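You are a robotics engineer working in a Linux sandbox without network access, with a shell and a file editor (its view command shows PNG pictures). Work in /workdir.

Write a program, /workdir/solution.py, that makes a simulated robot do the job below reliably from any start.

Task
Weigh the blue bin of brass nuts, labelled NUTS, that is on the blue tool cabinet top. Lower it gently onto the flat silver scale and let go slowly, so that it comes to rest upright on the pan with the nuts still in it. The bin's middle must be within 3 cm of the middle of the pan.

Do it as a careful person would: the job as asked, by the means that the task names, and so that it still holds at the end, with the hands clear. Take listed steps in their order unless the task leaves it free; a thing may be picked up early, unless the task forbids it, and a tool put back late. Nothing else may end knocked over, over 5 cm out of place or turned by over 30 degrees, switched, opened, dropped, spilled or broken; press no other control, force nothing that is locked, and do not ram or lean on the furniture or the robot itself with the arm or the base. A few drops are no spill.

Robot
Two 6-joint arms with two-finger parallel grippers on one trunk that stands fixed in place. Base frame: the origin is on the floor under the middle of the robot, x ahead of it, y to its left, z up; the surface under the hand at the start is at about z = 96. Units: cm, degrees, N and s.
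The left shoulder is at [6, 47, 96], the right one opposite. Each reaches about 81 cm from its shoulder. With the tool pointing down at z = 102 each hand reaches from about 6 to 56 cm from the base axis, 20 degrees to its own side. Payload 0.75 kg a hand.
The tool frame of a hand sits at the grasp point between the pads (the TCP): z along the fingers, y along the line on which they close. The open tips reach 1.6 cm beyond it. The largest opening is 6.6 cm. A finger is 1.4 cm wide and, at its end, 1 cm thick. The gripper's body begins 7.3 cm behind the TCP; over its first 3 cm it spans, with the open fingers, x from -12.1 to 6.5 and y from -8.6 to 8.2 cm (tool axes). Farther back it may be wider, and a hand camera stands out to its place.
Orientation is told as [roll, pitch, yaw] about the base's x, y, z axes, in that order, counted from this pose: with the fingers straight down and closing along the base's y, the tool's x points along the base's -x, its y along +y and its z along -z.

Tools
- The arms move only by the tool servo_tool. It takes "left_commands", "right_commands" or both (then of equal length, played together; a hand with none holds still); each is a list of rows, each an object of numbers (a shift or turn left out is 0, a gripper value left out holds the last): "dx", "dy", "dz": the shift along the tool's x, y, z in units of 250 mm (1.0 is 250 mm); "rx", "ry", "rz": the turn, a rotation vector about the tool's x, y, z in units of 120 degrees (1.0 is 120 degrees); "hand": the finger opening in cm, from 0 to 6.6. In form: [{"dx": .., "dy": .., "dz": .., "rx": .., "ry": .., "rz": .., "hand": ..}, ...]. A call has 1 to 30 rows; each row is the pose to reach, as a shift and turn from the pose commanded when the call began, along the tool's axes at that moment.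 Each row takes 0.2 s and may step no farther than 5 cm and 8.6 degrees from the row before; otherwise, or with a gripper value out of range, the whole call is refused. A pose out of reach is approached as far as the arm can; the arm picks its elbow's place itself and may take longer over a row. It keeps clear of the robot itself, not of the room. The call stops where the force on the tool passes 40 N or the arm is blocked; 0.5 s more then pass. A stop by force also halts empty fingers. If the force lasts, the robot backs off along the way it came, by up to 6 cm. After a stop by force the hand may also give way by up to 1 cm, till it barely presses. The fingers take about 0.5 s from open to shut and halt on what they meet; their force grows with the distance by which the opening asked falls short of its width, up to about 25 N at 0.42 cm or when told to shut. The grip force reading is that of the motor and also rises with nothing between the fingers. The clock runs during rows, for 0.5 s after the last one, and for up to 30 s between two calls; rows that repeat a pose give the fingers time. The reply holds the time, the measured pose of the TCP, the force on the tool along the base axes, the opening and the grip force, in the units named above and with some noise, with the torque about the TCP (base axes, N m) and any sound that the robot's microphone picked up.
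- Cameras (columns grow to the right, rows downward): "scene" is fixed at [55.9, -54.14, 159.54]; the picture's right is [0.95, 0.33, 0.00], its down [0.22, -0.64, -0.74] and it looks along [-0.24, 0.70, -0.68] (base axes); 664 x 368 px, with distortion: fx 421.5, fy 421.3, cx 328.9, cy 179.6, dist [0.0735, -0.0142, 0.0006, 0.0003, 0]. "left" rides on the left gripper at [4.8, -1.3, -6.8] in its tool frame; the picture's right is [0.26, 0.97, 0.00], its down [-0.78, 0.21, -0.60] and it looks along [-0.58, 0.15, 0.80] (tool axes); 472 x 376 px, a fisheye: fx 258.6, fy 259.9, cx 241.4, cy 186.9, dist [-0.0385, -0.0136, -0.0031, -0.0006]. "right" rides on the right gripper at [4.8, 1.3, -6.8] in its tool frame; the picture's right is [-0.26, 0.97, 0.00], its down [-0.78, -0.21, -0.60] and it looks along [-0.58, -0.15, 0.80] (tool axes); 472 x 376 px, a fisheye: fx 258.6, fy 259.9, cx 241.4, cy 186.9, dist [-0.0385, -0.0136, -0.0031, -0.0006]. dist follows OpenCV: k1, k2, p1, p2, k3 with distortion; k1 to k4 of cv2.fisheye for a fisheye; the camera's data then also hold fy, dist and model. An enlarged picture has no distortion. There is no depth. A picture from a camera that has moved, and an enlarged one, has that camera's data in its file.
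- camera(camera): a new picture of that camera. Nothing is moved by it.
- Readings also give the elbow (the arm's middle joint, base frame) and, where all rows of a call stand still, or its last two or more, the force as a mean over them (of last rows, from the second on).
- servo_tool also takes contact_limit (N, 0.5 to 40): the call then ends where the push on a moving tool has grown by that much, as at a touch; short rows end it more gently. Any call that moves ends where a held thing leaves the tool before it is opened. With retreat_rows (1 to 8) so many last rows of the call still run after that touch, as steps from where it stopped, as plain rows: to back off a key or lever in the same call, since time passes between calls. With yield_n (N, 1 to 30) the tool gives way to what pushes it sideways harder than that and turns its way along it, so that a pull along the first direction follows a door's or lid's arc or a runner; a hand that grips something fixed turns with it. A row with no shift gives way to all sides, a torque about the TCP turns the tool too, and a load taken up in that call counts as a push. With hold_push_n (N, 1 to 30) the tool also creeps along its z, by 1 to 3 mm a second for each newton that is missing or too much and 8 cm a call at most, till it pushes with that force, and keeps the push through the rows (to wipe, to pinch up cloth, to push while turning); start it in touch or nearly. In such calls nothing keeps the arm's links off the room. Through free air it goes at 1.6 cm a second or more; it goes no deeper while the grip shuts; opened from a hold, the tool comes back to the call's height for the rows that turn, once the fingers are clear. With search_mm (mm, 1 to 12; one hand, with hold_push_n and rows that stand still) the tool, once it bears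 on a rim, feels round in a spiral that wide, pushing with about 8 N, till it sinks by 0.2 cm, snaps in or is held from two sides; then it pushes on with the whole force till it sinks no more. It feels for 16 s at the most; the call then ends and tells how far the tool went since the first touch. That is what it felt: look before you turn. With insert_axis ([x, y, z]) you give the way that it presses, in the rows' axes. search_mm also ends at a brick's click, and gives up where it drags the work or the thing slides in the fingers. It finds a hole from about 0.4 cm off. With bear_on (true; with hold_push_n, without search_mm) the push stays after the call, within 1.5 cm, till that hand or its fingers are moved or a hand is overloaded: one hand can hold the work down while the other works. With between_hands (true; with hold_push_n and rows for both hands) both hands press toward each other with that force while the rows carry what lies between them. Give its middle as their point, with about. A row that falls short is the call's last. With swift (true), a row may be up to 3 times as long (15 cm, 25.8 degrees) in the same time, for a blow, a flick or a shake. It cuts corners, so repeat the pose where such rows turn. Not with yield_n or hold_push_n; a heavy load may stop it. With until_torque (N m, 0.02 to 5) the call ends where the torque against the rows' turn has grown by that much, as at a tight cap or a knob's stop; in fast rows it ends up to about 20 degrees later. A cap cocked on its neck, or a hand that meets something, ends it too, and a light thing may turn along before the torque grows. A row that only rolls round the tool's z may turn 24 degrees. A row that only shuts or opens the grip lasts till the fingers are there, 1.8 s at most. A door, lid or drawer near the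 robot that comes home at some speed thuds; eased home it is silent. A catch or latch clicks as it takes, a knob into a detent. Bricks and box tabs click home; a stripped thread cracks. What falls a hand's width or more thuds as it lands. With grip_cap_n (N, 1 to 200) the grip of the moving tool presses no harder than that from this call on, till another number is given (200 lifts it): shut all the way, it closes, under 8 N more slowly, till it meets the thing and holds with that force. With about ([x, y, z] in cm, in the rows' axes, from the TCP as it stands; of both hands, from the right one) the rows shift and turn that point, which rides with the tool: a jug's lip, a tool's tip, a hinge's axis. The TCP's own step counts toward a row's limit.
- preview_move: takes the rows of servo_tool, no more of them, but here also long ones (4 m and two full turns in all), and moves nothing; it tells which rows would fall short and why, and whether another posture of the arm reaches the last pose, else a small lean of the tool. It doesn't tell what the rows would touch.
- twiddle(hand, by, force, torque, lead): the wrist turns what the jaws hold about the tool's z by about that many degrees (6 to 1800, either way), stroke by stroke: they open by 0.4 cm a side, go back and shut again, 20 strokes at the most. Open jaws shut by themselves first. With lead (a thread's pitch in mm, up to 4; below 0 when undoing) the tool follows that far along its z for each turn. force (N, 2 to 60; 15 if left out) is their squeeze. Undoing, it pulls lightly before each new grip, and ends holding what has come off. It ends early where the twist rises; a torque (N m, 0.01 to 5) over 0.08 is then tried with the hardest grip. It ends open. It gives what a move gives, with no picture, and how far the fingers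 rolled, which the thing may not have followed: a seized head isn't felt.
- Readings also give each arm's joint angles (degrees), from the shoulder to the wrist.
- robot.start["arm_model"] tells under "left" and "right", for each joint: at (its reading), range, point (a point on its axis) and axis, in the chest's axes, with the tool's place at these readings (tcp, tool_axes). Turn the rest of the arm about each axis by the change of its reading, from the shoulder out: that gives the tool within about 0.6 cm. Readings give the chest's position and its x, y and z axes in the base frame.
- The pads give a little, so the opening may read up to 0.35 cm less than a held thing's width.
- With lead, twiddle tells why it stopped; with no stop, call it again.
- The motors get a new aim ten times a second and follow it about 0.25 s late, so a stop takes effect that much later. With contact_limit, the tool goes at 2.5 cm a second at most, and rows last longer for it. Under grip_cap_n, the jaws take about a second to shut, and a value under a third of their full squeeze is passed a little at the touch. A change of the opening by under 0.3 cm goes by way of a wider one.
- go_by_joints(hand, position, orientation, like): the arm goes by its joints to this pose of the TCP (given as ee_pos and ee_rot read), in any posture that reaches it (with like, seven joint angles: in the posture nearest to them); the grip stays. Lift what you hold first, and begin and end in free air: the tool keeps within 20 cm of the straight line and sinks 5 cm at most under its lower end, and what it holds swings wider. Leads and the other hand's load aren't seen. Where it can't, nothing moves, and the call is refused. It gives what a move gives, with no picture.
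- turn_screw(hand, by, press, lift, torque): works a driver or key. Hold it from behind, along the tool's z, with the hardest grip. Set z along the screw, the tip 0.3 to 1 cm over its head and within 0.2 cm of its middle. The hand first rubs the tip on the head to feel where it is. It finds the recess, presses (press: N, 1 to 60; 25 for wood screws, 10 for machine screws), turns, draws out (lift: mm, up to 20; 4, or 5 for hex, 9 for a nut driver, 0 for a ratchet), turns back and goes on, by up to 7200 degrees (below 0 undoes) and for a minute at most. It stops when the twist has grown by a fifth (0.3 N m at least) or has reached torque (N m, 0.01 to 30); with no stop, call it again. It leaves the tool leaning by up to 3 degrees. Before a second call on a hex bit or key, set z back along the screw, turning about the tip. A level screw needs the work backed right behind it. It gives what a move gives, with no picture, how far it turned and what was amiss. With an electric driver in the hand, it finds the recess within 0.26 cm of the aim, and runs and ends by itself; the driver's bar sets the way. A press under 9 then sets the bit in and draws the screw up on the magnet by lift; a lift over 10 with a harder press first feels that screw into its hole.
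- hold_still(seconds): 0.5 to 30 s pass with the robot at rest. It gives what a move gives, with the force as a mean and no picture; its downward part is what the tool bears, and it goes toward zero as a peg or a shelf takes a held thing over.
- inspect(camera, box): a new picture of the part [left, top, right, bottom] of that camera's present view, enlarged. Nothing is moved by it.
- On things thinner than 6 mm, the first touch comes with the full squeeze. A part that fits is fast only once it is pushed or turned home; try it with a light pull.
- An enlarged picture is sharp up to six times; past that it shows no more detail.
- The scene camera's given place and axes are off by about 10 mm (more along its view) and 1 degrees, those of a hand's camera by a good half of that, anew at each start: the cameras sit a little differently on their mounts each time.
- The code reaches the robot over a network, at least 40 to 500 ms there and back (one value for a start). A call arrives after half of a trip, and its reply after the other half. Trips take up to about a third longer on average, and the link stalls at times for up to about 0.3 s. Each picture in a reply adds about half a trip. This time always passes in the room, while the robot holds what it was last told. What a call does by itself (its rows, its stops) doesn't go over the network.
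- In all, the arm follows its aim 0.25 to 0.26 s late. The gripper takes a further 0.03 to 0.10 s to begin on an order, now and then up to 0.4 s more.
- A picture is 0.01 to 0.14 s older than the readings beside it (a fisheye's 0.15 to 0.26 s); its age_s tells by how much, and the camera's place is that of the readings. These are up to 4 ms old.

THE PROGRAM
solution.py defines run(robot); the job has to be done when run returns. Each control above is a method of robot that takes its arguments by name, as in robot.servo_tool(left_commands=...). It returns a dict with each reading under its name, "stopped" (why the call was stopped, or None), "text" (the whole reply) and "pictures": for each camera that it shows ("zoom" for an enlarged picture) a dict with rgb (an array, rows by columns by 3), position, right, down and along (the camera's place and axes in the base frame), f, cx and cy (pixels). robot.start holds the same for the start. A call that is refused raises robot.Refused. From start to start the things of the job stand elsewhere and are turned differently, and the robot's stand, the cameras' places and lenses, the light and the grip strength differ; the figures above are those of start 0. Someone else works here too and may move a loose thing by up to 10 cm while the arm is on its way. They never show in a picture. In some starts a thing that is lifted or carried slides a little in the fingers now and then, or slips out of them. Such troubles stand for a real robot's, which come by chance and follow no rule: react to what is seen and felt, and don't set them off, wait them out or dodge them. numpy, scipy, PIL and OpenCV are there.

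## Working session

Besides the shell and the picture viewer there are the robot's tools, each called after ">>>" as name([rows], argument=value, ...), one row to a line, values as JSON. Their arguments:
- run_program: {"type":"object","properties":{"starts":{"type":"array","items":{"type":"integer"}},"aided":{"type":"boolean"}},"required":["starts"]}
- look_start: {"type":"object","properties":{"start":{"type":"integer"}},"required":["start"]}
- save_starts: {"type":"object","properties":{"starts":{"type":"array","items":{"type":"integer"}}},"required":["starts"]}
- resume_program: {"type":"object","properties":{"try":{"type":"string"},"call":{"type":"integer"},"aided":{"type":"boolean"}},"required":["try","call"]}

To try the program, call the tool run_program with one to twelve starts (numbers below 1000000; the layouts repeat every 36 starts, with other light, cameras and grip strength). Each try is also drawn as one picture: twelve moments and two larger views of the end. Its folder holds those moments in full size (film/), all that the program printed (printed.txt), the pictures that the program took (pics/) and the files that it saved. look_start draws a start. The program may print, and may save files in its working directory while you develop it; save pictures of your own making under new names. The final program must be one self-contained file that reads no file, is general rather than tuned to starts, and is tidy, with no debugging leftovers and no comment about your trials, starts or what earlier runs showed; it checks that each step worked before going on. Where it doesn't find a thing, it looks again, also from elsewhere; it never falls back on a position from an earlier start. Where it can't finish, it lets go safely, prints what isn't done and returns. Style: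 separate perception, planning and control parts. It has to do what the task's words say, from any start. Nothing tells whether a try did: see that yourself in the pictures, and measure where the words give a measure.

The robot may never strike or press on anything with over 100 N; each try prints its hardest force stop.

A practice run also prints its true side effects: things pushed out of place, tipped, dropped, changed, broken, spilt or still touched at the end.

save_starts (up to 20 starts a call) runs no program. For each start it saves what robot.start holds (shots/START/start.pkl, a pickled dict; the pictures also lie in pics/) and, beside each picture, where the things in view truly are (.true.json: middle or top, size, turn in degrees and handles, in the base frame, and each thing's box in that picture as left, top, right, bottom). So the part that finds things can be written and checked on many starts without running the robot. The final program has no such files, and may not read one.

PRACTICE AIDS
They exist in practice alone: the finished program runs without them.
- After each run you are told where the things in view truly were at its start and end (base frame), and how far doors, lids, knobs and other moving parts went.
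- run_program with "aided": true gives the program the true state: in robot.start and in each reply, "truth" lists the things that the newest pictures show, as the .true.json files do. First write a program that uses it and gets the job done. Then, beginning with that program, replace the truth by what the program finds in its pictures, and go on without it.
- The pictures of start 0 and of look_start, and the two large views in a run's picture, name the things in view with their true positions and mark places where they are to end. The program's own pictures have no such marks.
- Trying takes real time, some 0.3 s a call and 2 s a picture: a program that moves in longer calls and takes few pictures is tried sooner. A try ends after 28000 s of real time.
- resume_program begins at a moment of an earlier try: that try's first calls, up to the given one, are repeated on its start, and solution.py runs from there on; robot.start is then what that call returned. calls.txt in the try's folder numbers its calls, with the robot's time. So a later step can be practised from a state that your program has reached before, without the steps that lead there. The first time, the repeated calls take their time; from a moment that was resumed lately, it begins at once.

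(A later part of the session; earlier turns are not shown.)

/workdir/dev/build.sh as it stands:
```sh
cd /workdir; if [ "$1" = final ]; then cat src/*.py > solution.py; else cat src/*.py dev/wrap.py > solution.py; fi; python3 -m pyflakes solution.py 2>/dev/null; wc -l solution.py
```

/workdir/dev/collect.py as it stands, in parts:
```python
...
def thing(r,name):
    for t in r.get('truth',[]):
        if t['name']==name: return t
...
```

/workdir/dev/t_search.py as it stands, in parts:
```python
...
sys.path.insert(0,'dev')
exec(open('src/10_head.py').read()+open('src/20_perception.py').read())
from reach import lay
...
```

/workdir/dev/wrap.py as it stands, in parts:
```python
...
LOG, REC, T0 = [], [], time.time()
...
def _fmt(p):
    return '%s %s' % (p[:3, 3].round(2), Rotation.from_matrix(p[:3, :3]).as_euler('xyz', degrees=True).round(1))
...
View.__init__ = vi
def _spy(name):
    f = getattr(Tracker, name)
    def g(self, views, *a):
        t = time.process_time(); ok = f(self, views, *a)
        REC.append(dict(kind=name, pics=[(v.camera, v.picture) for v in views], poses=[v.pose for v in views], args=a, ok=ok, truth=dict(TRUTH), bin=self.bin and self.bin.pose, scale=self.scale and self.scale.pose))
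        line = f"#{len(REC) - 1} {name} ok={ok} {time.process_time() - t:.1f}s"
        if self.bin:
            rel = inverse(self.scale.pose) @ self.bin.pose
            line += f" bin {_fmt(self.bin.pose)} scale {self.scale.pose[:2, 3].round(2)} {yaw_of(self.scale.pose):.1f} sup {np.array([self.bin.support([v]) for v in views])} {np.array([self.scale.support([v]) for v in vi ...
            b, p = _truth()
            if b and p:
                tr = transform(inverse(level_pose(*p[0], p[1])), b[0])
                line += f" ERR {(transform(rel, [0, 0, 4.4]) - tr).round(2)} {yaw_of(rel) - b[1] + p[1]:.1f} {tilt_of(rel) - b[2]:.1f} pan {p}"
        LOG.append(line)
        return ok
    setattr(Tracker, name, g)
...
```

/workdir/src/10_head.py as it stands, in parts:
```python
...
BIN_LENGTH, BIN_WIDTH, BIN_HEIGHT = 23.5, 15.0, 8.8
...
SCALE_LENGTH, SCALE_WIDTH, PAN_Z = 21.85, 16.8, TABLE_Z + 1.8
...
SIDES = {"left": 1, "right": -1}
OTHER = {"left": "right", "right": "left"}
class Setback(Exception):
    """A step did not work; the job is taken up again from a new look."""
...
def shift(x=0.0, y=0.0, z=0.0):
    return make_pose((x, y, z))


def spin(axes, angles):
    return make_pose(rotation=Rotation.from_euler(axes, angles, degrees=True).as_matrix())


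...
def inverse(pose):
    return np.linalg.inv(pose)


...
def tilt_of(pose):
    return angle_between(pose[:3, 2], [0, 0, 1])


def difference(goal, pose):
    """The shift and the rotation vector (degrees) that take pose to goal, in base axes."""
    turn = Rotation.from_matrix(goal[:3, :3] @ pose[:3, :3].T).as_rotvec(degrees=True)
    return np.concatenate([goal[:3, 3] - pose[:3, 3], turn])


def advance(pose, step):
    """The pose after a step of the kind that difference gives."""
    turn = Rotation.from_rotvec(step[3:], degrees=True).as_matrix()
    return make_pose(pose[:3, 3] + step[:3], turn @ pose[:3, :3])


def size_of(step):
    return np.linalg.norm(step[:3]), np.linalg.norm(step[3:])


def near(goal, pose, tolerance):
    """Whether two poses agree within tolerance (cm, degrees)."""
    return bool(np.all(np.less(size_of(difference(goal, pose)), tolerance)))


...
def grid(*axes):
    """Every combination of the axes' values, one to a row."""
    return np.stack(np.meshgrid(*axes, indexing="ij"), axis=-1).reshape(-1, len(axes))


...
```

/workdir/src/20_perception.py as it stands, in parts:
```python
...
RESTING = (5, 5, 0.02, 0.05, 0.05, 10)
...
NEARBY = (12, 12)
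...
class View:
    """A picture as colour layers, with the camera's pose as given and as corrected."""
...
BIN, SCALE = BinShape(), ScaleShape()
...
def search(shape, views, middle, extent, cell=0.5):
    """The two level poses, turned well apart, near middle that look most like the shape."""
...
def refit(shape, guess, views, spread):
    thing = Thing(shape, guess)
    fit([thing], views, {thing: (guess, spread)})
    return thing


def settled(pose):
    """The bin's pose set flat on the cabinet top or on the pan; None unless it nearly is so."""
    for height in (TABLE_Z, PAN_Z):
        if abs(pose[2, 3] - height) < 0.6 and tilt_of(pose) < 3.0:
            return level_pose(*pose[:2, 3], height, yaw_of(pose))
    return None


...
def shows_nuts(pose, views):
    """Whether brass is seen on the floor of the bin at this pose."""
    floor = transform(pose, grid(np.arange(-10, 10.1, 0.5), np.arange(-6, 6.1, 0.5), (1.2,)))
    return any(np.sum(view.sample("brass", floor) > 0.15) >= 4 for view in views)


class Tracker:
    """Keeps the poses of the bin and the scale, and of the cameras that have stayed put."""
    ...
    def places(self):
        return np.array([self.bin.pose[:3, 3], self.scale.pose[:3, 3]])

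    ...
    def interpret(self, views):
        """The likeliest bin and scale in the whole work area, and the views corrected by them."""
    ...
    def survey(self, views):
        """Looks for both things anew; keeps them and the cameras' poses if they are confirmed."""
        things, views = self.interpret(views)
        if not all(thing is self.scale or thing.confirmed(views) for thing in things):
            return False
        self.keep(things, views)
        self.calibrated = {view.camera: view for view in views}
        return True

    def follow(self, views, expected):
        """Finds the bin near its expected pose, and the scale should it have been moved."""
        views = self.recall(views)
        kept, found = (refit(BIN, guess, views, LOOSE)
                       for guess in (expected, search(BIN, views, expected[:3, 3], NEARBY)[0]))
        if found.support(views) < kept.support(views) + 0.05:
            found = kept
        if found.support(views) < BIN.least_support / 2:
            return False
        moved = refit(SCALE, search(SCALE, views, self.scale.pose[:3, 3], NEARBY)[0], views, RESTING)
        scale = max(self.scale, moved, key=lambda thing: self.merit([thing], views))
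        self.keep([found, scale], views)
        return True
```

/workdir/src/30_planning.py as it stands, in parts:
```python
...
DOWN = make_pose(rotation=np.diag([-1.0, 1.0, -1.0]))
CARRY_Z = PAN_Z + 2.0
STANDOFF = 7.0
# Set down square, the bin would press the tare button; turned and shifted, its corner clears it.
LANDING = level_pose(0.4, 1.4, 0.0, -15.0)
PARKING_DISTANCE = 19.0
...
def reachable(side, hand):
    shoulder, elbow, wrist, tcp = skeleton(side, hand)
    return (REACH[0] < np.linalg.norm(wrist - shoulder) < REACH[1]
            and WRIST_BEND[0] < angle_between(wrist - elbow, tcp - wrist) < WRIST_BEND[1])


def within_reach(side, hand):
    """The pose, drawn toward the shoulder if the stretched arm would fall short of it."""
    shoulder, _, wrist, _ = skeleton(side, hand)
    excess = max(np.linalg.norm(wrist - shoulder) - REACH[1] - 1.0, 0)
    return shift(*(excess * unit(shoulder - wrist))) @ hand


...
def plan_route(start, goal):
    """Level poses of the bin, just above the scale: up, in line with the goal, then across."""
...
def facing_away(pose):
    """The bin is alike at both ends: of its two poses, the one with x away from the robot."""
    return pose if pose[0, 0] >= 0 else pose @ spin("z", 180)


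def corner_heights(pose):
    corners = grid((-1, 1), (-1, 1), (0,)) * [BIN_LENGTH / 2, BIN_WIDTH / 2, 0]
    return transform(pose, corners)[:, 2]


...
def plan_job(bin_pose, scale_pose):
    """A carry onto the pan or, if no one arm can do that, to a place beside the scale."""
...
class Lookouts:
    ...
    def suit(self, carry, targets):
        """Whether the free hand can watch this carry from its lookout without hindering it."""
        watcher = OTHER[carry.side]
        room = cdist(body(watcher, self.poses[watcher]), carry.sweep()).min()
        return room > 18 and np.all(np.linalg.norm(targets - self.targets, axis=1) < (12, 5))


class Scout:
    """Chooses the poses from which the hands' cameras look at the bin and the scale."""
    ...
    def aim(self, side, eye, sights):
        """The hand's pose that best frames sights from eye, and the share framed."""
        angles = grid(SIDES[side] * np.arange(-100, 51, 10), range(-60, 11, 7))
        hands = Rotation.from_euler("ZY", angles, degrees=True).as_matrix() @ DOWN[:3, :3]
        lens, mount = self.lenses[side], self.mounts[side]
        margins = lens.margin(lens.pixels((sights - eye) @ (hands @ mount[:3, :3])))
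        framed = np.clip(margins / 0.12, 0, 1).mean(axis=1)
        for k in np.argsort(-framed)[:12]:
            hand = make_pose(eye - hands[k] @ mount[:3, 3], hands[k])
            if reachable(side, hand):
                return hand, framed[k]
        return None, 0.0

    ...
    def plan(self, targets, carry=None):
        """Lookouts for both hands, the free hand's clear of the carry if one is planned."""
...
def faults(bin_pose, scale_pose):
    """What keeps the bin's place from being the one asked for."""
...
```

```bash
cd /workdir; cat > src/40_control.py <<'E'


# ----------------------------------------------------------------- control

# Gaits: the longest row and the longest stretch between two readings of the hand's pose.
TRAVEL, CAREFUL, CREEP = (3.5, 100.0), (1.2, 2.5), (0.2, 1.0)
WIDE_OPEN, ON_WALL = 6.6, (0.1, 0.9)
HOVER = 1.3
GRIP_SAG = 3.0
SEARCH_SPOTS = ((46, 0), (46, 35), (46, -35))
ATTEMPTS = 12


class Link:
    """The robot, with the readings of its latest reply."""

    def __init__(self, robot):
        self.robot, self.readings = robot, dict(robot.start)

    def call(self, control, **arguments):
        try:
            reply = getattr(self.robot, control)(**arguments)
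        except self.robot.Refused as refusal:
            raise Setback(f"{control} was refused ({refusal})") from refusal
        self.readings.update(reply)
        return reply

    def view(self, camera, box=None):
        if box is None:
            return View(camera, self.call("camera", camera=camera)["pictures"][camera])
        return View(camera, self.call("inspect", camera=camera, box=box)["pictures"]["zoom"])


class Arm:
    """One arm. Its joints are soft, so every move is reckoned from the measured pose."""

    def __init__(self, link, side):
        self.link, self.side = link, side
        self.aim = self.pose

    def reading(self, name):
        return self.link.readings[f"{self.side}_{name}"]

    @property
    def pose(self):
        return shift(*self.reading("ee_pos")) @ spin("xyz", self.reading("ee_rot")) @ DOWN

    @property
    def holding(self):
        return ON_WALL[0] < self.reading("width") < ON_WALL[1]

    def play(self, aims, openings):
        rows = []
        for aim, opening in zip(aims, openings):
            values = difference(inverse(self.aim) @ aim, np.eye(4)) / np.repeat([25, 120], 3)
            rows.append(dict(zip(("dx", "dy", "dz", "rx", "ry", "rz"), values.tolist())))
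            if opening is not None:
                rows[-1]["hand"] = float(opening)
        reply = self.link.call("servo_tool", **{f"{self.side}_commands": rows})
        if reply["stopped"]:
            self.aim = self.pose
            raise Setback(f"the {self.side} arm was stopped ({reply['stopped']})")
        self.aim = aims[-1]

    def nudge(self, step, gait):
        """Changes the aim by step, or by as much of it as the gait allows, easing in and out."""
        pace, stride = gait
        distance, angle = size_of(step)
        step = step / max(distance / stride, angle / (3 * stride), 1)
        step = difference(within_reach(self.side, advance(self.aim, step)), self.aim)
        distance, angle = size_of(step)
        count = int(np.pi / 2 * max(distance / pace, angle / min(3 * pace, 5.5))) + 1
        parts = (1 - np.cos(np.linspace(0, np.pi, count + 1)[1:])) / 2
        aims = [advance(self.aim, step * part) for part in (*parts, 1.0)]
        for first in range(0, len(aims), 30):
            self.play(aims[first:first + 30], itertools.repeat(None))

    def move(self, goal, gait, tolerance=(3.0, 6.0), corrections=4):
        """Goes to goal and corrects what is left, until it is within tolerance (cm, degrees)."""
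        strides = int(size_of(difference(goal, self.pose))[0] / gait[1]) + 1
        for _ in range(strides + corrections):
            if near(goal, self.pose, tolerance):
                return
            self.nudge(difference(goal, self.pose), gait)

    def set_fingers(self, *openings):
        self.play([self.aim] * len(openings), openings)

    def pinch(self):
        """Shuts the fingers slowly, so that they do not jerk the bin."""
        self.set_fingers(*np.linspace(WIDE_OPEN, 0, 19)[1:], 0, 0)

    def release(self):
        """Eases the grip first, then opens slowly."""
        self.set_fingers(*np.repeat([0.32, 0.65, 1.0], 4), *np.linspace(1.4, WIDE_OPEN, 14))

    def touch_down(self, step=0.4):
        """Sinks in a straight line until the hand stops following, then takes the push back."""
        line, followed, slack = self.pose, self.aim, 7
        for _ in range(40):
            height = self.pose[2, 3]
            correction = 0.5 * difference(line, self.pose)
            correction[2] = -step
            self.nudge(correction, CREEP)
            slack -= 1
            if height - self.pose[2, 3] > 0.4 * step:
                followed, slack = self.aim, 2
            if slack == 0:
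                self.nudge(difference(followed, self.aim), CREEP)
                return
        raise Setback("nothing bore the bin as it was lowered")

    def withdraw(self):
        """Draws the open fingers straight up out of the bin."""
        self.move(shift(z=STANDOFF) @ self.pose, CAREFUL, (1.0, 3.0), corrections=2)


class Job:
    """Looks, carries the bin and looks again, until it stands on the pan."""

    def __init__(self, robot):
        self.link = Link(robot)
        self.arms = {side: Arm(self.link, side) for side in SIDES}
        views = {camera: View(camera, picture)
                 for camera, picture in robot.start["pictures"].items()}
        self.overview = views["scene"]
        self.scout = Scout(self.overview.pose[:3, 3], {side: views[side].lens for side in SIDES},
                           {side: inverse(arm.pose) @ views[side].pose
                            for side, arm in self.arms.items()})
        self.tracker = Tracker()
        self.lookouts = self.lookouts_for(*self.tracker.interpret(list(views.values()))[0])
        self.in_hand = None
        self.dropped = False
        self.undone = ["the bin has not been found"]

    def lookouts_for(self, *things):
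        poses = [thing.pose for thing in things]
        return self.scout.plan(np.array(poses)[:, :3, 3], plan_job(*poses))

    def look(self, sides, targets=None):
        """Pictures from these hands and from the scene camera, that one enlarged on targets."""
        box, size = None, self.overview.lens.size
        if targets is not None:
            space = targets[:, None] + grid((-19, 19), (-16, 16), (-3, 9))
            pixels = self.overview.pixels(space.reshape(-1, 3))
            corners = np.clip([pixels.min(axis=0), pixels.max(axis=0)], 0, size)
            if np.all((np.diff(corners, axis=0) > 40) & (np.diff(corners, axis=0) < size)):
                box = corners.astype(int).ravel().tolist()
        return [*map(self.link.view, sides), self.link.view("scene", box)]

    def take_lookouts(self):
        """Sends first the hand whose lookout lies farther from the other hand."""
        def room(side):
            return size_of(difference(self.lookouts.poses[side], self.arms[OTHER[side]].pose))[0]

        for side in sorted(SIDES, key=room, reverse=True):
            self.arms[side].move(self.lookouts.poses[side], TRAVEL)

    def survey(self):
        """Finds the bin and the scale, from other lookouts if need be."""
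        self.take_lookouts()
        if self.tracker.survey(self.look(SIDES, self.lookouts.targets)):
            return
        for x, y in SEARCH_SPOTS:
            self.lookouts = self.scout.plan(np.array([(x, y + 12, PAN_Z), (x, y - 12, PAN_Z)]))
            self.take_lookouts()
            if self.tracker.survey(self.look(SIDES)):
                return
        raise Setback("the bin and the scale were not both found")

    def watch(self, carry, expected, resting=False):
        """The bin's pose as the free hand and the scene camera see it. The goal keeps its
        place on the scale, should that be moved."""
        scale = self.tracker.scale
        targets = np.array([expected[:3, 3], scale.pose[:3, 3]])
        if not self.tracker.follow(self.look([OTHER[carry.side]], targets), expected, resting):
            raise Setback("the bin is out of sight")
        carry.goal = self.tracker.scale.pose @ inverse(scale.pose) @ carry.goal
        return facing_away(self.tracker.bin.pose)

    def grasp(self, arm, carry):
        hand, goal = carry.start @ carry.grip, carry.goal
        for rise, gait, tolerance in ((STANDOFF, TRAVEL, (0.6, 2.0)), (0.0, CAREFUL, (0.35, 1.5))):
            arm.move(shift(z=rise) @ hand, gait, tolerance)
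            if not near(self.watch(carry, carry.start, resting=True), carry.start, (1.2, 5.0)):
                raise Setback("the bin has been moved")
            if not near(goal, carry.goal, (1.2, 5.0)):
                raise Setback("the scale has been moved")
        if not near(hand, arm.pose, (1.2, 5.0)):
            raise Setback("the hand did not get to the bin's wall")
        arm.pinch()
        if not arm.holding:
            raise Setback("the fingers missed the bin's wall")
        seen = self.watch(carry, carry.start, resting=True)
        self.in_hand, self.dropped = inverse(arm.pose) @ seen @ spin("y", GRIP_SAG), False

    def check_hold(self, arm, carry, resting=False):
        """Sees how the bin hangs in the hand now, and returns its pose."""
        if not arm.holding:
            raise Setback("the bin has slipped out")
        seen = self.watch(carry, arm.pose @ self.in_hand, resting)
        self.in_hand = inverse(arm.pose) @ seen
        if not near(seen @ carry.grip, arm.pose, (3.5, 22.0)):
            raise Setback("the bin has slid too far in the fingers")
        return seen

    def steer(self, arm, carry, pose, tolerance):
        """Brings the held bin to pose, and returns where it is seen then."""
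        arm.move(pose @ inverse(self.in_hand), CAREFUL, tolerance)
        return self.check_hold(arm, carry)

    def convey(self, arm, carry):
        """Takes the bin along its route, never going on while a corner hangs low."""
        route = plan_route(carry.start, carry.goal)
        while len(route) > 1:
            for _ in range(4):
                seen = self.steer(arm, carry, route[0], (0.6, 1.5))
                if corner_heights(seen).min() > PAN_Z + 1.0:
                    break
            else:
                raise Setback("the bin could not be kept clear of the scale")
            route = plan_route(route[1], carry.goal)
        self.steer(arm, carry, route[0], (0.6, 1.5))

    def set_down(self, arm, carry):
        """Lowers the bin and lets go, once it is seen to sit flat at the goal."""
        allowance = np.zeros(2)
        for _ in range(8):
            hover = shift(*allowance, HOVER) @ carry.goal @ spin("y", 1.0)
            if not near(self.steer(arm, carry, hover, (0.25, 1.0)), hover, (0.5, 2.0)):
                continue
            arm.touch_down()
            seen = self.check_hold(arm, carry, resting=True)
            if near(seen, carry.goal, (0.7, 3.0)) and tilt_of(seen) < 1.0:
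                arm.release()
                self.in_hand = None
                arm.withdraw()
                return
            allowance = np.clip(allowance + 0.7 * difference(carry.goal, seen)[:2], -1, 1)
            arm.move(shift(z=HOVER) @ arm.pose, CAREFUL, (0.5, 2.0))
        raise Setback("the bin could not be seated at its goal")

    def let_go(self):
        """Sets down whatever a hand holds and brings the hands up clear of it."""
        if self.in_hand is not None:
            self.in_hand, self.dropped = None, not any(arm.holding for arm in self.arms.values())
        for arm in self.arms.values():
            steps = [arm.touch_down] if arm.holding else []
            if arm.reading("width") < WIDE_OPEN - 1:
                steps.append(arm.release)
            if arm.pose[2, 3] < CARRY_Z + BIN_HEIGHT + 2:
                steps.append(arm.withdraw)
            for step in steps:
                try:
                    step()
                except Setback as setback:
                    print(f"While letting go: {setback}.")

    def in_place(self):
        """Looks at the bin and notes what is not done; returns whether it can stay as it is."""
        self.survey()
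        self.undone = faults(self.tracker.bin.pose, self.tracker.scale.pose)
        if self.dropped:
            self.undone.append("the bin slipped out and has not been set down gently since")
        if self.undone:
            return False
        if not shows_nuts(self.tracker.bin.pose, self.tracker.calibrated.values()):
            self.undone.append("no nuts are seen in the bin")
        return True

    def move_bin(self):
        carry = plan_job(self.tracker.bin.pose, self.tracker.scale.pose)
        if carry is None:
            raise Setback("neither arm can carry the bin from where it stands")
        if not self.lookouts.suit(carry, self.tracker.places()):
            self.lookouts = self.lookouts_for(self.tracker.bin, self.tracker.scale)
            return
        arm = self.arms[carry.side]
        self.grasp(arm, carry)
        self.convey(arm, carry)
        self.set_down(arm, carry)

    def run(self):
        for attempts_left in range(ATTEMPTS, -1, -1):
            try:
                if self.in_place() or attempts_left == 0:
                    break
                self.move_bin()
            except Setback as setback:
                print(f"Setback: {setback}.")
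                self.let_go()
        if self.undone:
            print(f"Not done: {'; '.join(self.undone)}.")
        else:
            print("The bin stands on the pan with its nuts, and the hands are clear.")


def run(robot):
    Job(robot).run()
E
python3 - <<'E'
s=open('src/20_perception.py').read()
s=s.replace('''    def follow(self, views, expected):''','''    def follow(self, views, expected, resting):''')
s=s.replace('''            return False
        moved = refit(SCALE, search(SCALE, views, self.scale.pose[:3, 3], NEARBY)[0], views, RESTING)
''','''            return False
        if resting and (flat := settled(found.pose)) is not None:
            found = refit(BIN, flat, views, RESTING)
        guess = search(SCALE, views, self.scale.pose[:3, 3], NEARBY)[0]
        moved = refit(SCALE, guess, views, RESTING)
''')
s=s.replace("abs(pose[2, 3] - height) < 0.6 and tilt_of(pose) < 3.0","abs(pose[2, 3] - height) < 0.6 and tilt_of(pose) < 2.5")
open('src/20_perception.py','w').write(s)
s=open('src/30_planning.py').read()
s=s.replace("            if reachable(side, hand):\n                return hand, framed[k]","            if hand[2, 3] > LOWEST_LOOKOUT and reachable(side, hand):\n                return hand, framed[k]")
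s=s.replace("STANDOFF = 7.0\n","STANDOFF = 7.0\nLOWEST_LOOKOUT = 121.0\n")
open('src/30_planning.py','w').write(s)
s=open('dev/wrap.py').read()
s=s.replace("REC.append(dict(kind=name, pics=[(v.camera, v.picture) for v in views], poses=[v.pose for v in views],","if name == 'survey' and ok: views = list(self.calibrated.values())\n        REC.append(dict(kind=name, pics=[(v.camera, v.picture) for v in views], poses=[v.pose for v in views],")
s=s.replace("        LOG.append(line)\n        return ok","        LOG.append(line + FREE.pop() if FREE else line); FREE.clear()\n        return ok")
s=s.replace("def _spy(name):","""FREE = []
_settled = settled
def settled(pose):
    FREE.append(' free ' + _fmt(pose)); return _settled(pose)
def _spy(name):""")
open('dev/wrap.py','w').write(s)
E
sh dev/build.sh
```

```text
1031 solution.py
```

>>> run_program(starts=[0,9,28,14,26,35], aided=true)

```text
start 0: the program ran to its end; ended at 116 s after 72 calls; force stops 0; side effects: none; picture: runs/011_start0/film.png
truly, at the start (base frame, cm): blue parts bin middle [39.0, 18.5, 100.4], turned -90.0 degrees; kitchen scale pan top [41.8, -14.4, 97.8], turned -90.0 degrees; brass thumb nut middle [31.4, 16.2, 97.2], turned -80.0 degrees; kitchen scale tare button middle [31.4, -19.9, 97.9], slid to -0.0 (shut 0.0, open 0.2); brass thumb nut middle [35.0, 19.4, 97.2], turned -85.0 degrees; kitchen scale middle [40.0, -14.4, 96.9], turned -90.0 degrees; brass thumb nut middle [39.1, 21.2, 97.2], turned -96.0 degrees; top blue tool cabinet drawer middle [38.1, -7.0, 84.1], slid to 0.0 (shut 0.0, open 37.5); rubber stamp middle [50.0, -27.4, 99.9], turned -80.0 degrees; paint brush middle [39.0, 36.0, 90.8], turned -10.0 degrees; seal offcut middle [60.4, -11.4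, 96.7], turned -90.0 degrees; marker pen middle [60.0, 18.6, 96.9], turned -78.0 degrees; scrap tin middle [62.0, -11.4, 99.0], turned -90.0 degrees; seal offcut middle [62.0, -11.4, 96.7], turned -84.0 degrees; seal offcut middle [63.6, -11.4, 96.7], turned -78.0 degrees; ink pad middle [62.0, -26.4, 96.8], turned -90.0 degrees
truly, at the end (base frame, cm): blue parts bin middle [42.3, -13.2, 102.2], turned -106.0 degrees; kitchen scale pan top [41.8, -14.4, 97.8], turned -90.0 degrees; kitchen scale tare button middle [31.4, -19.9, 97.9], slid to -0.0 (shut 0.0, open 0.2); brass thumb nut middle [34.5, -13.3, 99.0], turned -96.0 degrees; lid middle [62.0, 40.0, 116.0], turned -90.0 degrees; paint brush middle [39.0, 36.0, 90.8], turned -10.0 degrees; brass thumb nut middle [38.8, -11.3, 99.0], turned -101.0 degrees; measuring jug middle [38.0, 54.0, 97.2], turned -70.0 degrees; kitchen scale middle [40.0, -14.4, 96.9], turned -90.0 degrees; brass thumb nut middle [43.2, -10.6, 99.0], turned -112.0 degrees; distilled water jug middle [62.0, 40.0, 103.4], turned -90.0 degrees; rubber stamp middle [50.0, -27.4, 99.9], turned -80.0 degrees
truly, parts that move: kitchen scale tare button slides from 0 (shut) to 2 (open) mm: -0 at the start, -0 to -0 on the way, -0 at the end; top blue tool cabinet drawer slides from 0 (shut) to 375 (open) mm: 0 at the start, 0 to 0 on the way, 0 at the end; second blue tool cabinet drawer slides from 0 (shut) to 375 (open) mm: 0 at the start, 0 to 0 on the way, 0 at the end
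The bin stands on the pan with its nuts, and the hands are clear.

start 9: the program ran to its end; ended at 101 s after 73 calls; force stops 0; side effects: none; picture: runs/011_start9/film.png
truly, at the start (base frame, cm): blue parts bin middle [43.6, 4.9, 100.4], turned -90.0 degrees; kitchen scale pan top [41.8, -31.1, 97.8], turned -90.0 degrees; measuring jug middle [38.0, 44.0, 97.2], turned -70.0 degrees; kitchen scale tare button middle [31.4, -36.6, 97.9], slid to -0.0 (shut 0.0, open 0.2); kitchen scale middle [40.0, -31.1, 96.9], turned -90.0 degrees; brass thumb nut middle [36.0, 2.6, 97.2], turned -80.0 degrees; top blue tool cabinet drawer middle [38.1, -17.0, 84.1], slid to 0.0 (shut 0.0, open 37.5); paint brush middle [39.0, 26.0, 90.8], turned -10.0 degrees; rubber stamp middle [50.0, -44.1, 99.9], turned -80.0 degrees; lid middle [62.0, 30.0, 116.0], turned -90.0 degrees; lid middle [64.0, 47.5, 100.6], turned -90.0 degrees; blue polishing cloth middle [50.3, 65.3, 90.1]; distilled water jug middle [62.0, 30.0, 103.4], turned -90.0 degrees; scrap tin middle [62.0, -28.1, 99.0], turned -90.0 degrees; parts wash tub middle [64.0, 47.5, 95.4], turned -90.0 degrees; ink pad middle [62.0, -43.1, 96.8], turned -90.0 degrees
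truly, at the end (base frame, cm): blue parts bin middle [42.1, -29.2, 102.2], turned -104.0 degrees; kitchen scale pan top [41.8, -31.1, 97.8], turned -90.0 degrees; lid middle [62.0, 30.0, 116.0], turned -90.0 degrees; measuring jug middle [38.0, 44.0, 97.2], turned -70.0 degrees; distilled water jug middle [62.0, 30.0, 103.4], turned -90.0 degrees; lid middle [64.0, 47.5, 100.6], turned -90.0 degrees; paint brush middle [39.0, 26.0, 90.8], turned -10.0 degrees; parts wash tub middle [64.0, 47.5, 95.4], turned -90.0 degrees; brass thumb nut middle [34.2, -29.5, 99.0], turned -95.0 degrees; kitchen scale tare button middle [31.4, -36.6, 97.9], slid to -0.0 (shut 0.0, open 0.2); brass thumb nut middle [38.5, -27.4, 99.0], turned -100.0 degrees; desk lamp plug middle [72.0, 67.0, 106.0], turned -90.0 degrees; blue polishing cloth middle [50.3, 65.3, 90.1]; kitchen scale middle [40.0, -31.1, 96.9], turned -90.0 degrees; brass thumb nut middle [42.9, -26.7, 99.0], turned -111.0 degrees
truly, parts that move: kitchen scale tare button slides from 0 (shut) to 2 (open) mm: -0 at the start, -0 to -0 on the way, -0 at the end; top blue tool cabinet drawer slides from 0 (shut) to 375 (open) mm: 0 at the start, 0 to 0 on the way, 0 at the end; second blue tool cabinet drawer slides from 0 (shut) to 375 (open) mm: 0 at the start, 0 to 0 on the way, 0 at the end
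The bin stands on the pan with its nuts, and the hands are clear.

start 28: the program ran to its end; ended at 125 s after 88 calls; force stops 0; side effects: none; picture: runs/011_start28/film.png
truly, at the start (base frame, cm): blue parts bin middle [48.3, 6.8, 100.4], turned -90.0 degrees; kitchen scale pan top [46.8, -23.7, 97.8], turned -90.0 degrees; kitchen scale tare button middle [36.4, -29.2, 97.9], slid to -0.0 (shut 0.0, open 0.2); measuring jug middle [43.0, 44.0, 97.2], turned -70.0 degrees; kitchen scale middle [45.0, -23.7, 96.9], turned -90.0 degrees; brass thumb nut middle [40.7, 4.5, 97.2], turned -80.0 degrees; top blue tool cabinet drawer middle [43.1, -17.0, 84.1], slid to 0.0 (shut 0.0, open 37.5); rubber stamp middle [55.0, -36.7, 99.9], turned -80.0 degrees; paint brush middle [44.0, 26.0, 90.8], turned -10.0 degrees; brass thumb nut middle [44.3, 7.7, 97.2], turned -85.0 degrees; brass thumb nut middle [48.4, 9.5, 97.2], turned -96.0 degrees; blue polishing cloth middle [55.3, 65.3, 90.1]; lid middle [67.0, 30.0, 116.0], turned -90.0 degrees; scrap tin middle [67.0, -20.7, 99.0], turned -90.0 degrees; lid middle [69.0, 47.5, 100.6], turned -90.0 degrees; distilled water jug middle [67.0, 30.0, 103.4], turned -90.0 degrees
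truly, at the end (base frame, cm): blue parts bin middle [47.4, -21.8, 102.2], turned -104.0 degrees; kitchen scale pan top [46.8, -23.7, 97.8], turned -90.0 degrees; measuring jug middle [43.0, 44.0, 97.2], turned -70.0 degrees; lid middle [67.0, 30.0, 116.0], turned -90.0 degrees; lid middle [69.0, 47.5, 100.6], turned -90.0 degrees; distilled water jug middle [67.0, 30.0, 103.4], turned -90.0 degrees; parts wash tub middle [69.0, 47.5, 95.4], turned -90.0 degrees; paint brush middle [44.0, 26.0, 90.8], turned -10.0 degrees; blue polishing cloth middle [55.3, 65.3, 90.1]; desk lamp plug middle [77.0, 67.0, 106.0], turned -90.0 degrees; kitchen scale tare button middle [36.4, -29.2, 97.9], slid to -0.0 (shut 0.0, open 0.2); brass thumb nut middle [39.4, -22.1, 99.0], turned -95.0 degrees
truly, parts that move: kitchen scale tare button slides from 0 (shut) to 2 (open) mm: -0 at the start, -0 to -0 on the way, -0 at the end; top blue tool cabinet drawer slides from 0 (shut) to 375 (open) mm: 0 at the start, 0 to 0 on the way, 0 at the end; second blue tool cabinet drawer slides from 0 (shut) to 375 (open) mm: 0 at the start, 0 to 0 on the way, 0 at the end
The bin stands on the pan with its nuts, and the hands are clear.

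start 14: the program ran to its end; ended at 243 s after 136 calls; force stops 0; side effects: none; picture: runs/011_start14/film.png
truly, at the start (base frame, cm): blue parts bin middle [42.7, 38.8, 100.4], turned -90.0 degrees; kitchen scale pan top [41.8, 3.0, 97.8], turned -90.0 degrees; brass thumb nut middle [35.1, 36.5, 97.2], turned -80.0 degrees; brass thumb nut middle [38.7, 39.7, 97.2], turned -85.0 degrees; brass thumb nut middle [42.8, 41.5, 97.2], turned -96.0 degrees; kitchen scale middle [40.0, 3.0, 96.9], turned -90.0 degrees; top blue tool cabinet drawer middle [38.1, 18.0, 84.1], slid to 0.0 (shut 0.0, open 37.5); marker pen middle [60.0, 36.0, 96.9], turned -78.0 degrees; paint brush middle [39.0, 61.0, 90.8], turned -10.0 degrees; kitchen scale tare button middle [31.4, -2.5, 97.9], slid to -0.0 (shut 0.0, open 0.2)
truly, at the end (base frame, cm): blue parts bin middle [42.0, 4.3, 102.2], turned -105.0 degrees; kitchen scale pan top [41.8, 3.0, 97.8], turned -90.0 degrees; kitchen scale tare button middle [31.4, -2.5, 97.9], slid to -0.0 (shut 0.0, open 0.2); brass thumb nut middle [32.6, 4.4, 99.0], turned -97.0 degrees; brass thumb nut middle [37.1, 6.5, 99.0], turned -100.0 degrees; kitchen scale middle [40.0, 3.0, 96.9], turned -90.0 degrees; brass thumb nut middle [43.9, 6.5, 99.0], turned -112.0 degrees; rubber stamp middle [50.0, -10.0, 99.9], turned -80.0 degrees
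truly, parts that move: top blue tool cabinet drawer slides from 0 (shut) to 375 (open) mm: 0 at the start, 0 to 0 on the way, 0 at the end; kitchen scale tare button slides from 0 (shut) to 2 (open) mm: -0 at the start, -0 to -0 on the way, -0 at the end; second blue tool cabinet drawer slides from 0 (shut) to 375 (open) mm: 0 at the start, 0 to 0 on the way, 0 at the end
Setback: the bin has slipped out.
Setback: the left arm was stopped (stopped in row 1 (left hand): the held thing left the tool; the commanded pose is now the measured one).
Setback: the left arm was stopped (stopped in row 1 (left hand): the held thing left the tool; the commanded pose is now the measured one).
The bin stands on the pan with its nuts, and the hands are clear.

start 26: the program ran to its end; ended at 1116 s after 754 calls; force stops 2, the hardest at 40 N; side effects: none; picture: runs/011_start26/film.png
truly, at the start (base frame, cm): blue parts bin middle [55.7, -46.6, 100.4], turned -90.0 degrees; kitchen scale pan top [46.8, -63.9, 97.8], turned -90.0 degrees; brass thumb nut middle [48.1, -48.9, 97.2], turned -80.0 degrees; brass thumb nut middle [51.7, -45.7, 97.2], turned -85.0 degrees; brass thumb nut middle [55.7, -43.9, 97.2], turned -96.0 degrees; kitchen scale middle [45.0, -63.9, 96.9], turned -90.0 degrees; kitchen scale tare button middle [36.4, -69.4, 97.9], slid to -0.0 (shut 0.0, open 0.2); paint brush middle [44.0, -14.0, 90.8], turned -10.0 degrees; desk lamp middle [57.1, 45.0, 112.8], turned -90.0 degrees; top blue tool cabinet drawer middle [43.1, -57.0, 84.1], slid to 0.0 (shut 0.0, open 37.5); marker pen middle [65.0, -30.9, 96.9], turned -78.0 degrees
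truly, at the end (base frame, cm): blue parts bin middle [47.0, -61.6, 102.2], turned -104.0 degrees; kitchen scale pan top [46.8, -64.0, 97.8], turned -90.0 degrees; measuring jug middle [43.0, 4.0, 97.2], turned -70.0 degrees; brass thumb nut middle [43.3, -59.8, 99.0], turned -99.0 degrees; brass thumb nut middle [48.0, -59.0, 99.0], turned -110.0 degrees; brass thumb nut middle [39.1, -62.0, 99.0], turned -93.0 degrees; paint brush middle [44.0, -14.0, 90.8], turned -10.0 degrees; kitchen scale middle [45.0, -64.0, 96.9], turned -90.0 degrees; lid middle [67.0, -10.0, 116.0], turned -90.0 degrees; marker pen middle [65.0, -30.9, 96.9], turned -78.0 degrees; kitchen scale tare button middle [36.4, -69.5, 97.9], slid to -0.0 (shut 0.0, open 0.2); scrap tin middle [67.0, -60.9, 99.0], turned -90.0 degrees; seal offcut middle [65.4, -60.9, 96.7], turned -90.0 degrees; seal offcut middle [67.0, -60.9, 96.7], turned -84.0 degrees
truly, parts that move: kitchen scale tare button slides from 0 (shut) to 2 (open) mm: -0 at the start, -0 to -0 on the way, -0 at the end; top blue tool cabinet drawer slides from 0 (shut) to 375 (open) mm: 0 at the start, 0 to 0 on the way, 0 at the end; second blue tool cabinet drawer slides from 0 (shut) to 375 (open) mm: 0 at the start, 0 to 0 on the way, 0 at the end
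Setback: the bin has slipped out.
Setback: the bin could not be seated at its goal.
While letting go: the right arm was stopped (stopped in row 5 (right hand): the force on the tool passed its limit at 40 N (the readings are from after the stop); the commanded pose is now the measured one).
Setback: the bin could not be seated at its goal.
Setback: the bin could not be seated at its goal.
Setback: the bin could not be seated at its goal.
While letting go: the right arm was stopped (stopped in row 5 (right hand): the force on the tool passed its limit at 40 N (the readings are from after the stop); the commanded pose is now the measured one).
Setback: the bin has slid too far in the fingers.
Setback: the bin could not be seated at its goal.
Setback: the bin could not be seated at its goal.
Setback: the bin could not be seated at its goal.
Setback: the bin could not be seated at its goal.
Setback: the bin could not be seated at its goal.
Not done: the bin does not stand upright on the pan.

start 35: the program ran to its end; ended at 133 s after 98 calls; force stops 0; side effects: none; picture: runs/011_start35/film.png
truly, at the start (base frame, cm): blue parts bin middle [47.0, 22.9, 100.4], turned -90.0 degrees; kitchen scale pan top [46.8, 5.6, 97.8], turned -90.0 degrees; brass thumb nut middle [43.0, 23.8, 97.2], turned -85.0 degrees; brass thumb nut middle [47.1, 25.6, 97.2], turned -96.0 degrees; kitchen scale tare button middle [36.4, 0.1, 97.9], slid to -0.0 (shut 0.0, open 0.2); kitchen scale middle [45.0, 5.6, 96.9], turned -90.0 degrees; top blue tool cabinet drawer middle [43.1, 13.0, 84.1], slid to 0.0 (shut 0.0, open 37.5); rubber stamp middle [55.0, -7.4, 99.9], turned -80.0 degrees; marker pen middle [65.0, 38.6, 96.9], turned -78.0 degrees;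 scrap tin middle [67.0, 8.6, 99.0], turned -90.0 degrees; paint brush middle [44.0, 56.0, 90.8], turned -10.0 degrees
truly, at the end (base frame, cm): blue parts bin middle [47.4, 6.8, 102.2], turned -104.0 degrees; kitchen scale pan top [46.8, 5.6, 97.8], turned -90.0 degrees; kitchen scale tare button middle [36.4, 0.1, 97.9], slid to -0.0 (shut 0.0, open 0.2); brass thumb nut middle [43.7, 8.6, 99.0], turned -99.0 degrees; kitchen scale middle [45.0, 5.6, 96.9], turned -90.0 degrees; brass thumb nut middle [48.1, 9.4, 99.0], turned -110.0 degrees; rubber stamp middle [55.0, -7.4, 99.9], turned -80.0 degrees
truly, parts that move: kitchen scale tare button slides from 0 (shut) to 2 (open) mm: -0 at the start, -0 to -0 on the way, -0 at the end; top blue tool cabinet drawer slides from 0 (shut) to 375 (open) mm: 0 at the start, 0 to 0 on the way, 0 at the end; second blue tool cabinet drawer slides from 0 (shut) to 375 (open) mm: 0 at the start, 0 to 0 on the way, 0 at the end
The bin stands on the pan with its nuts, and the hands are clear.
```

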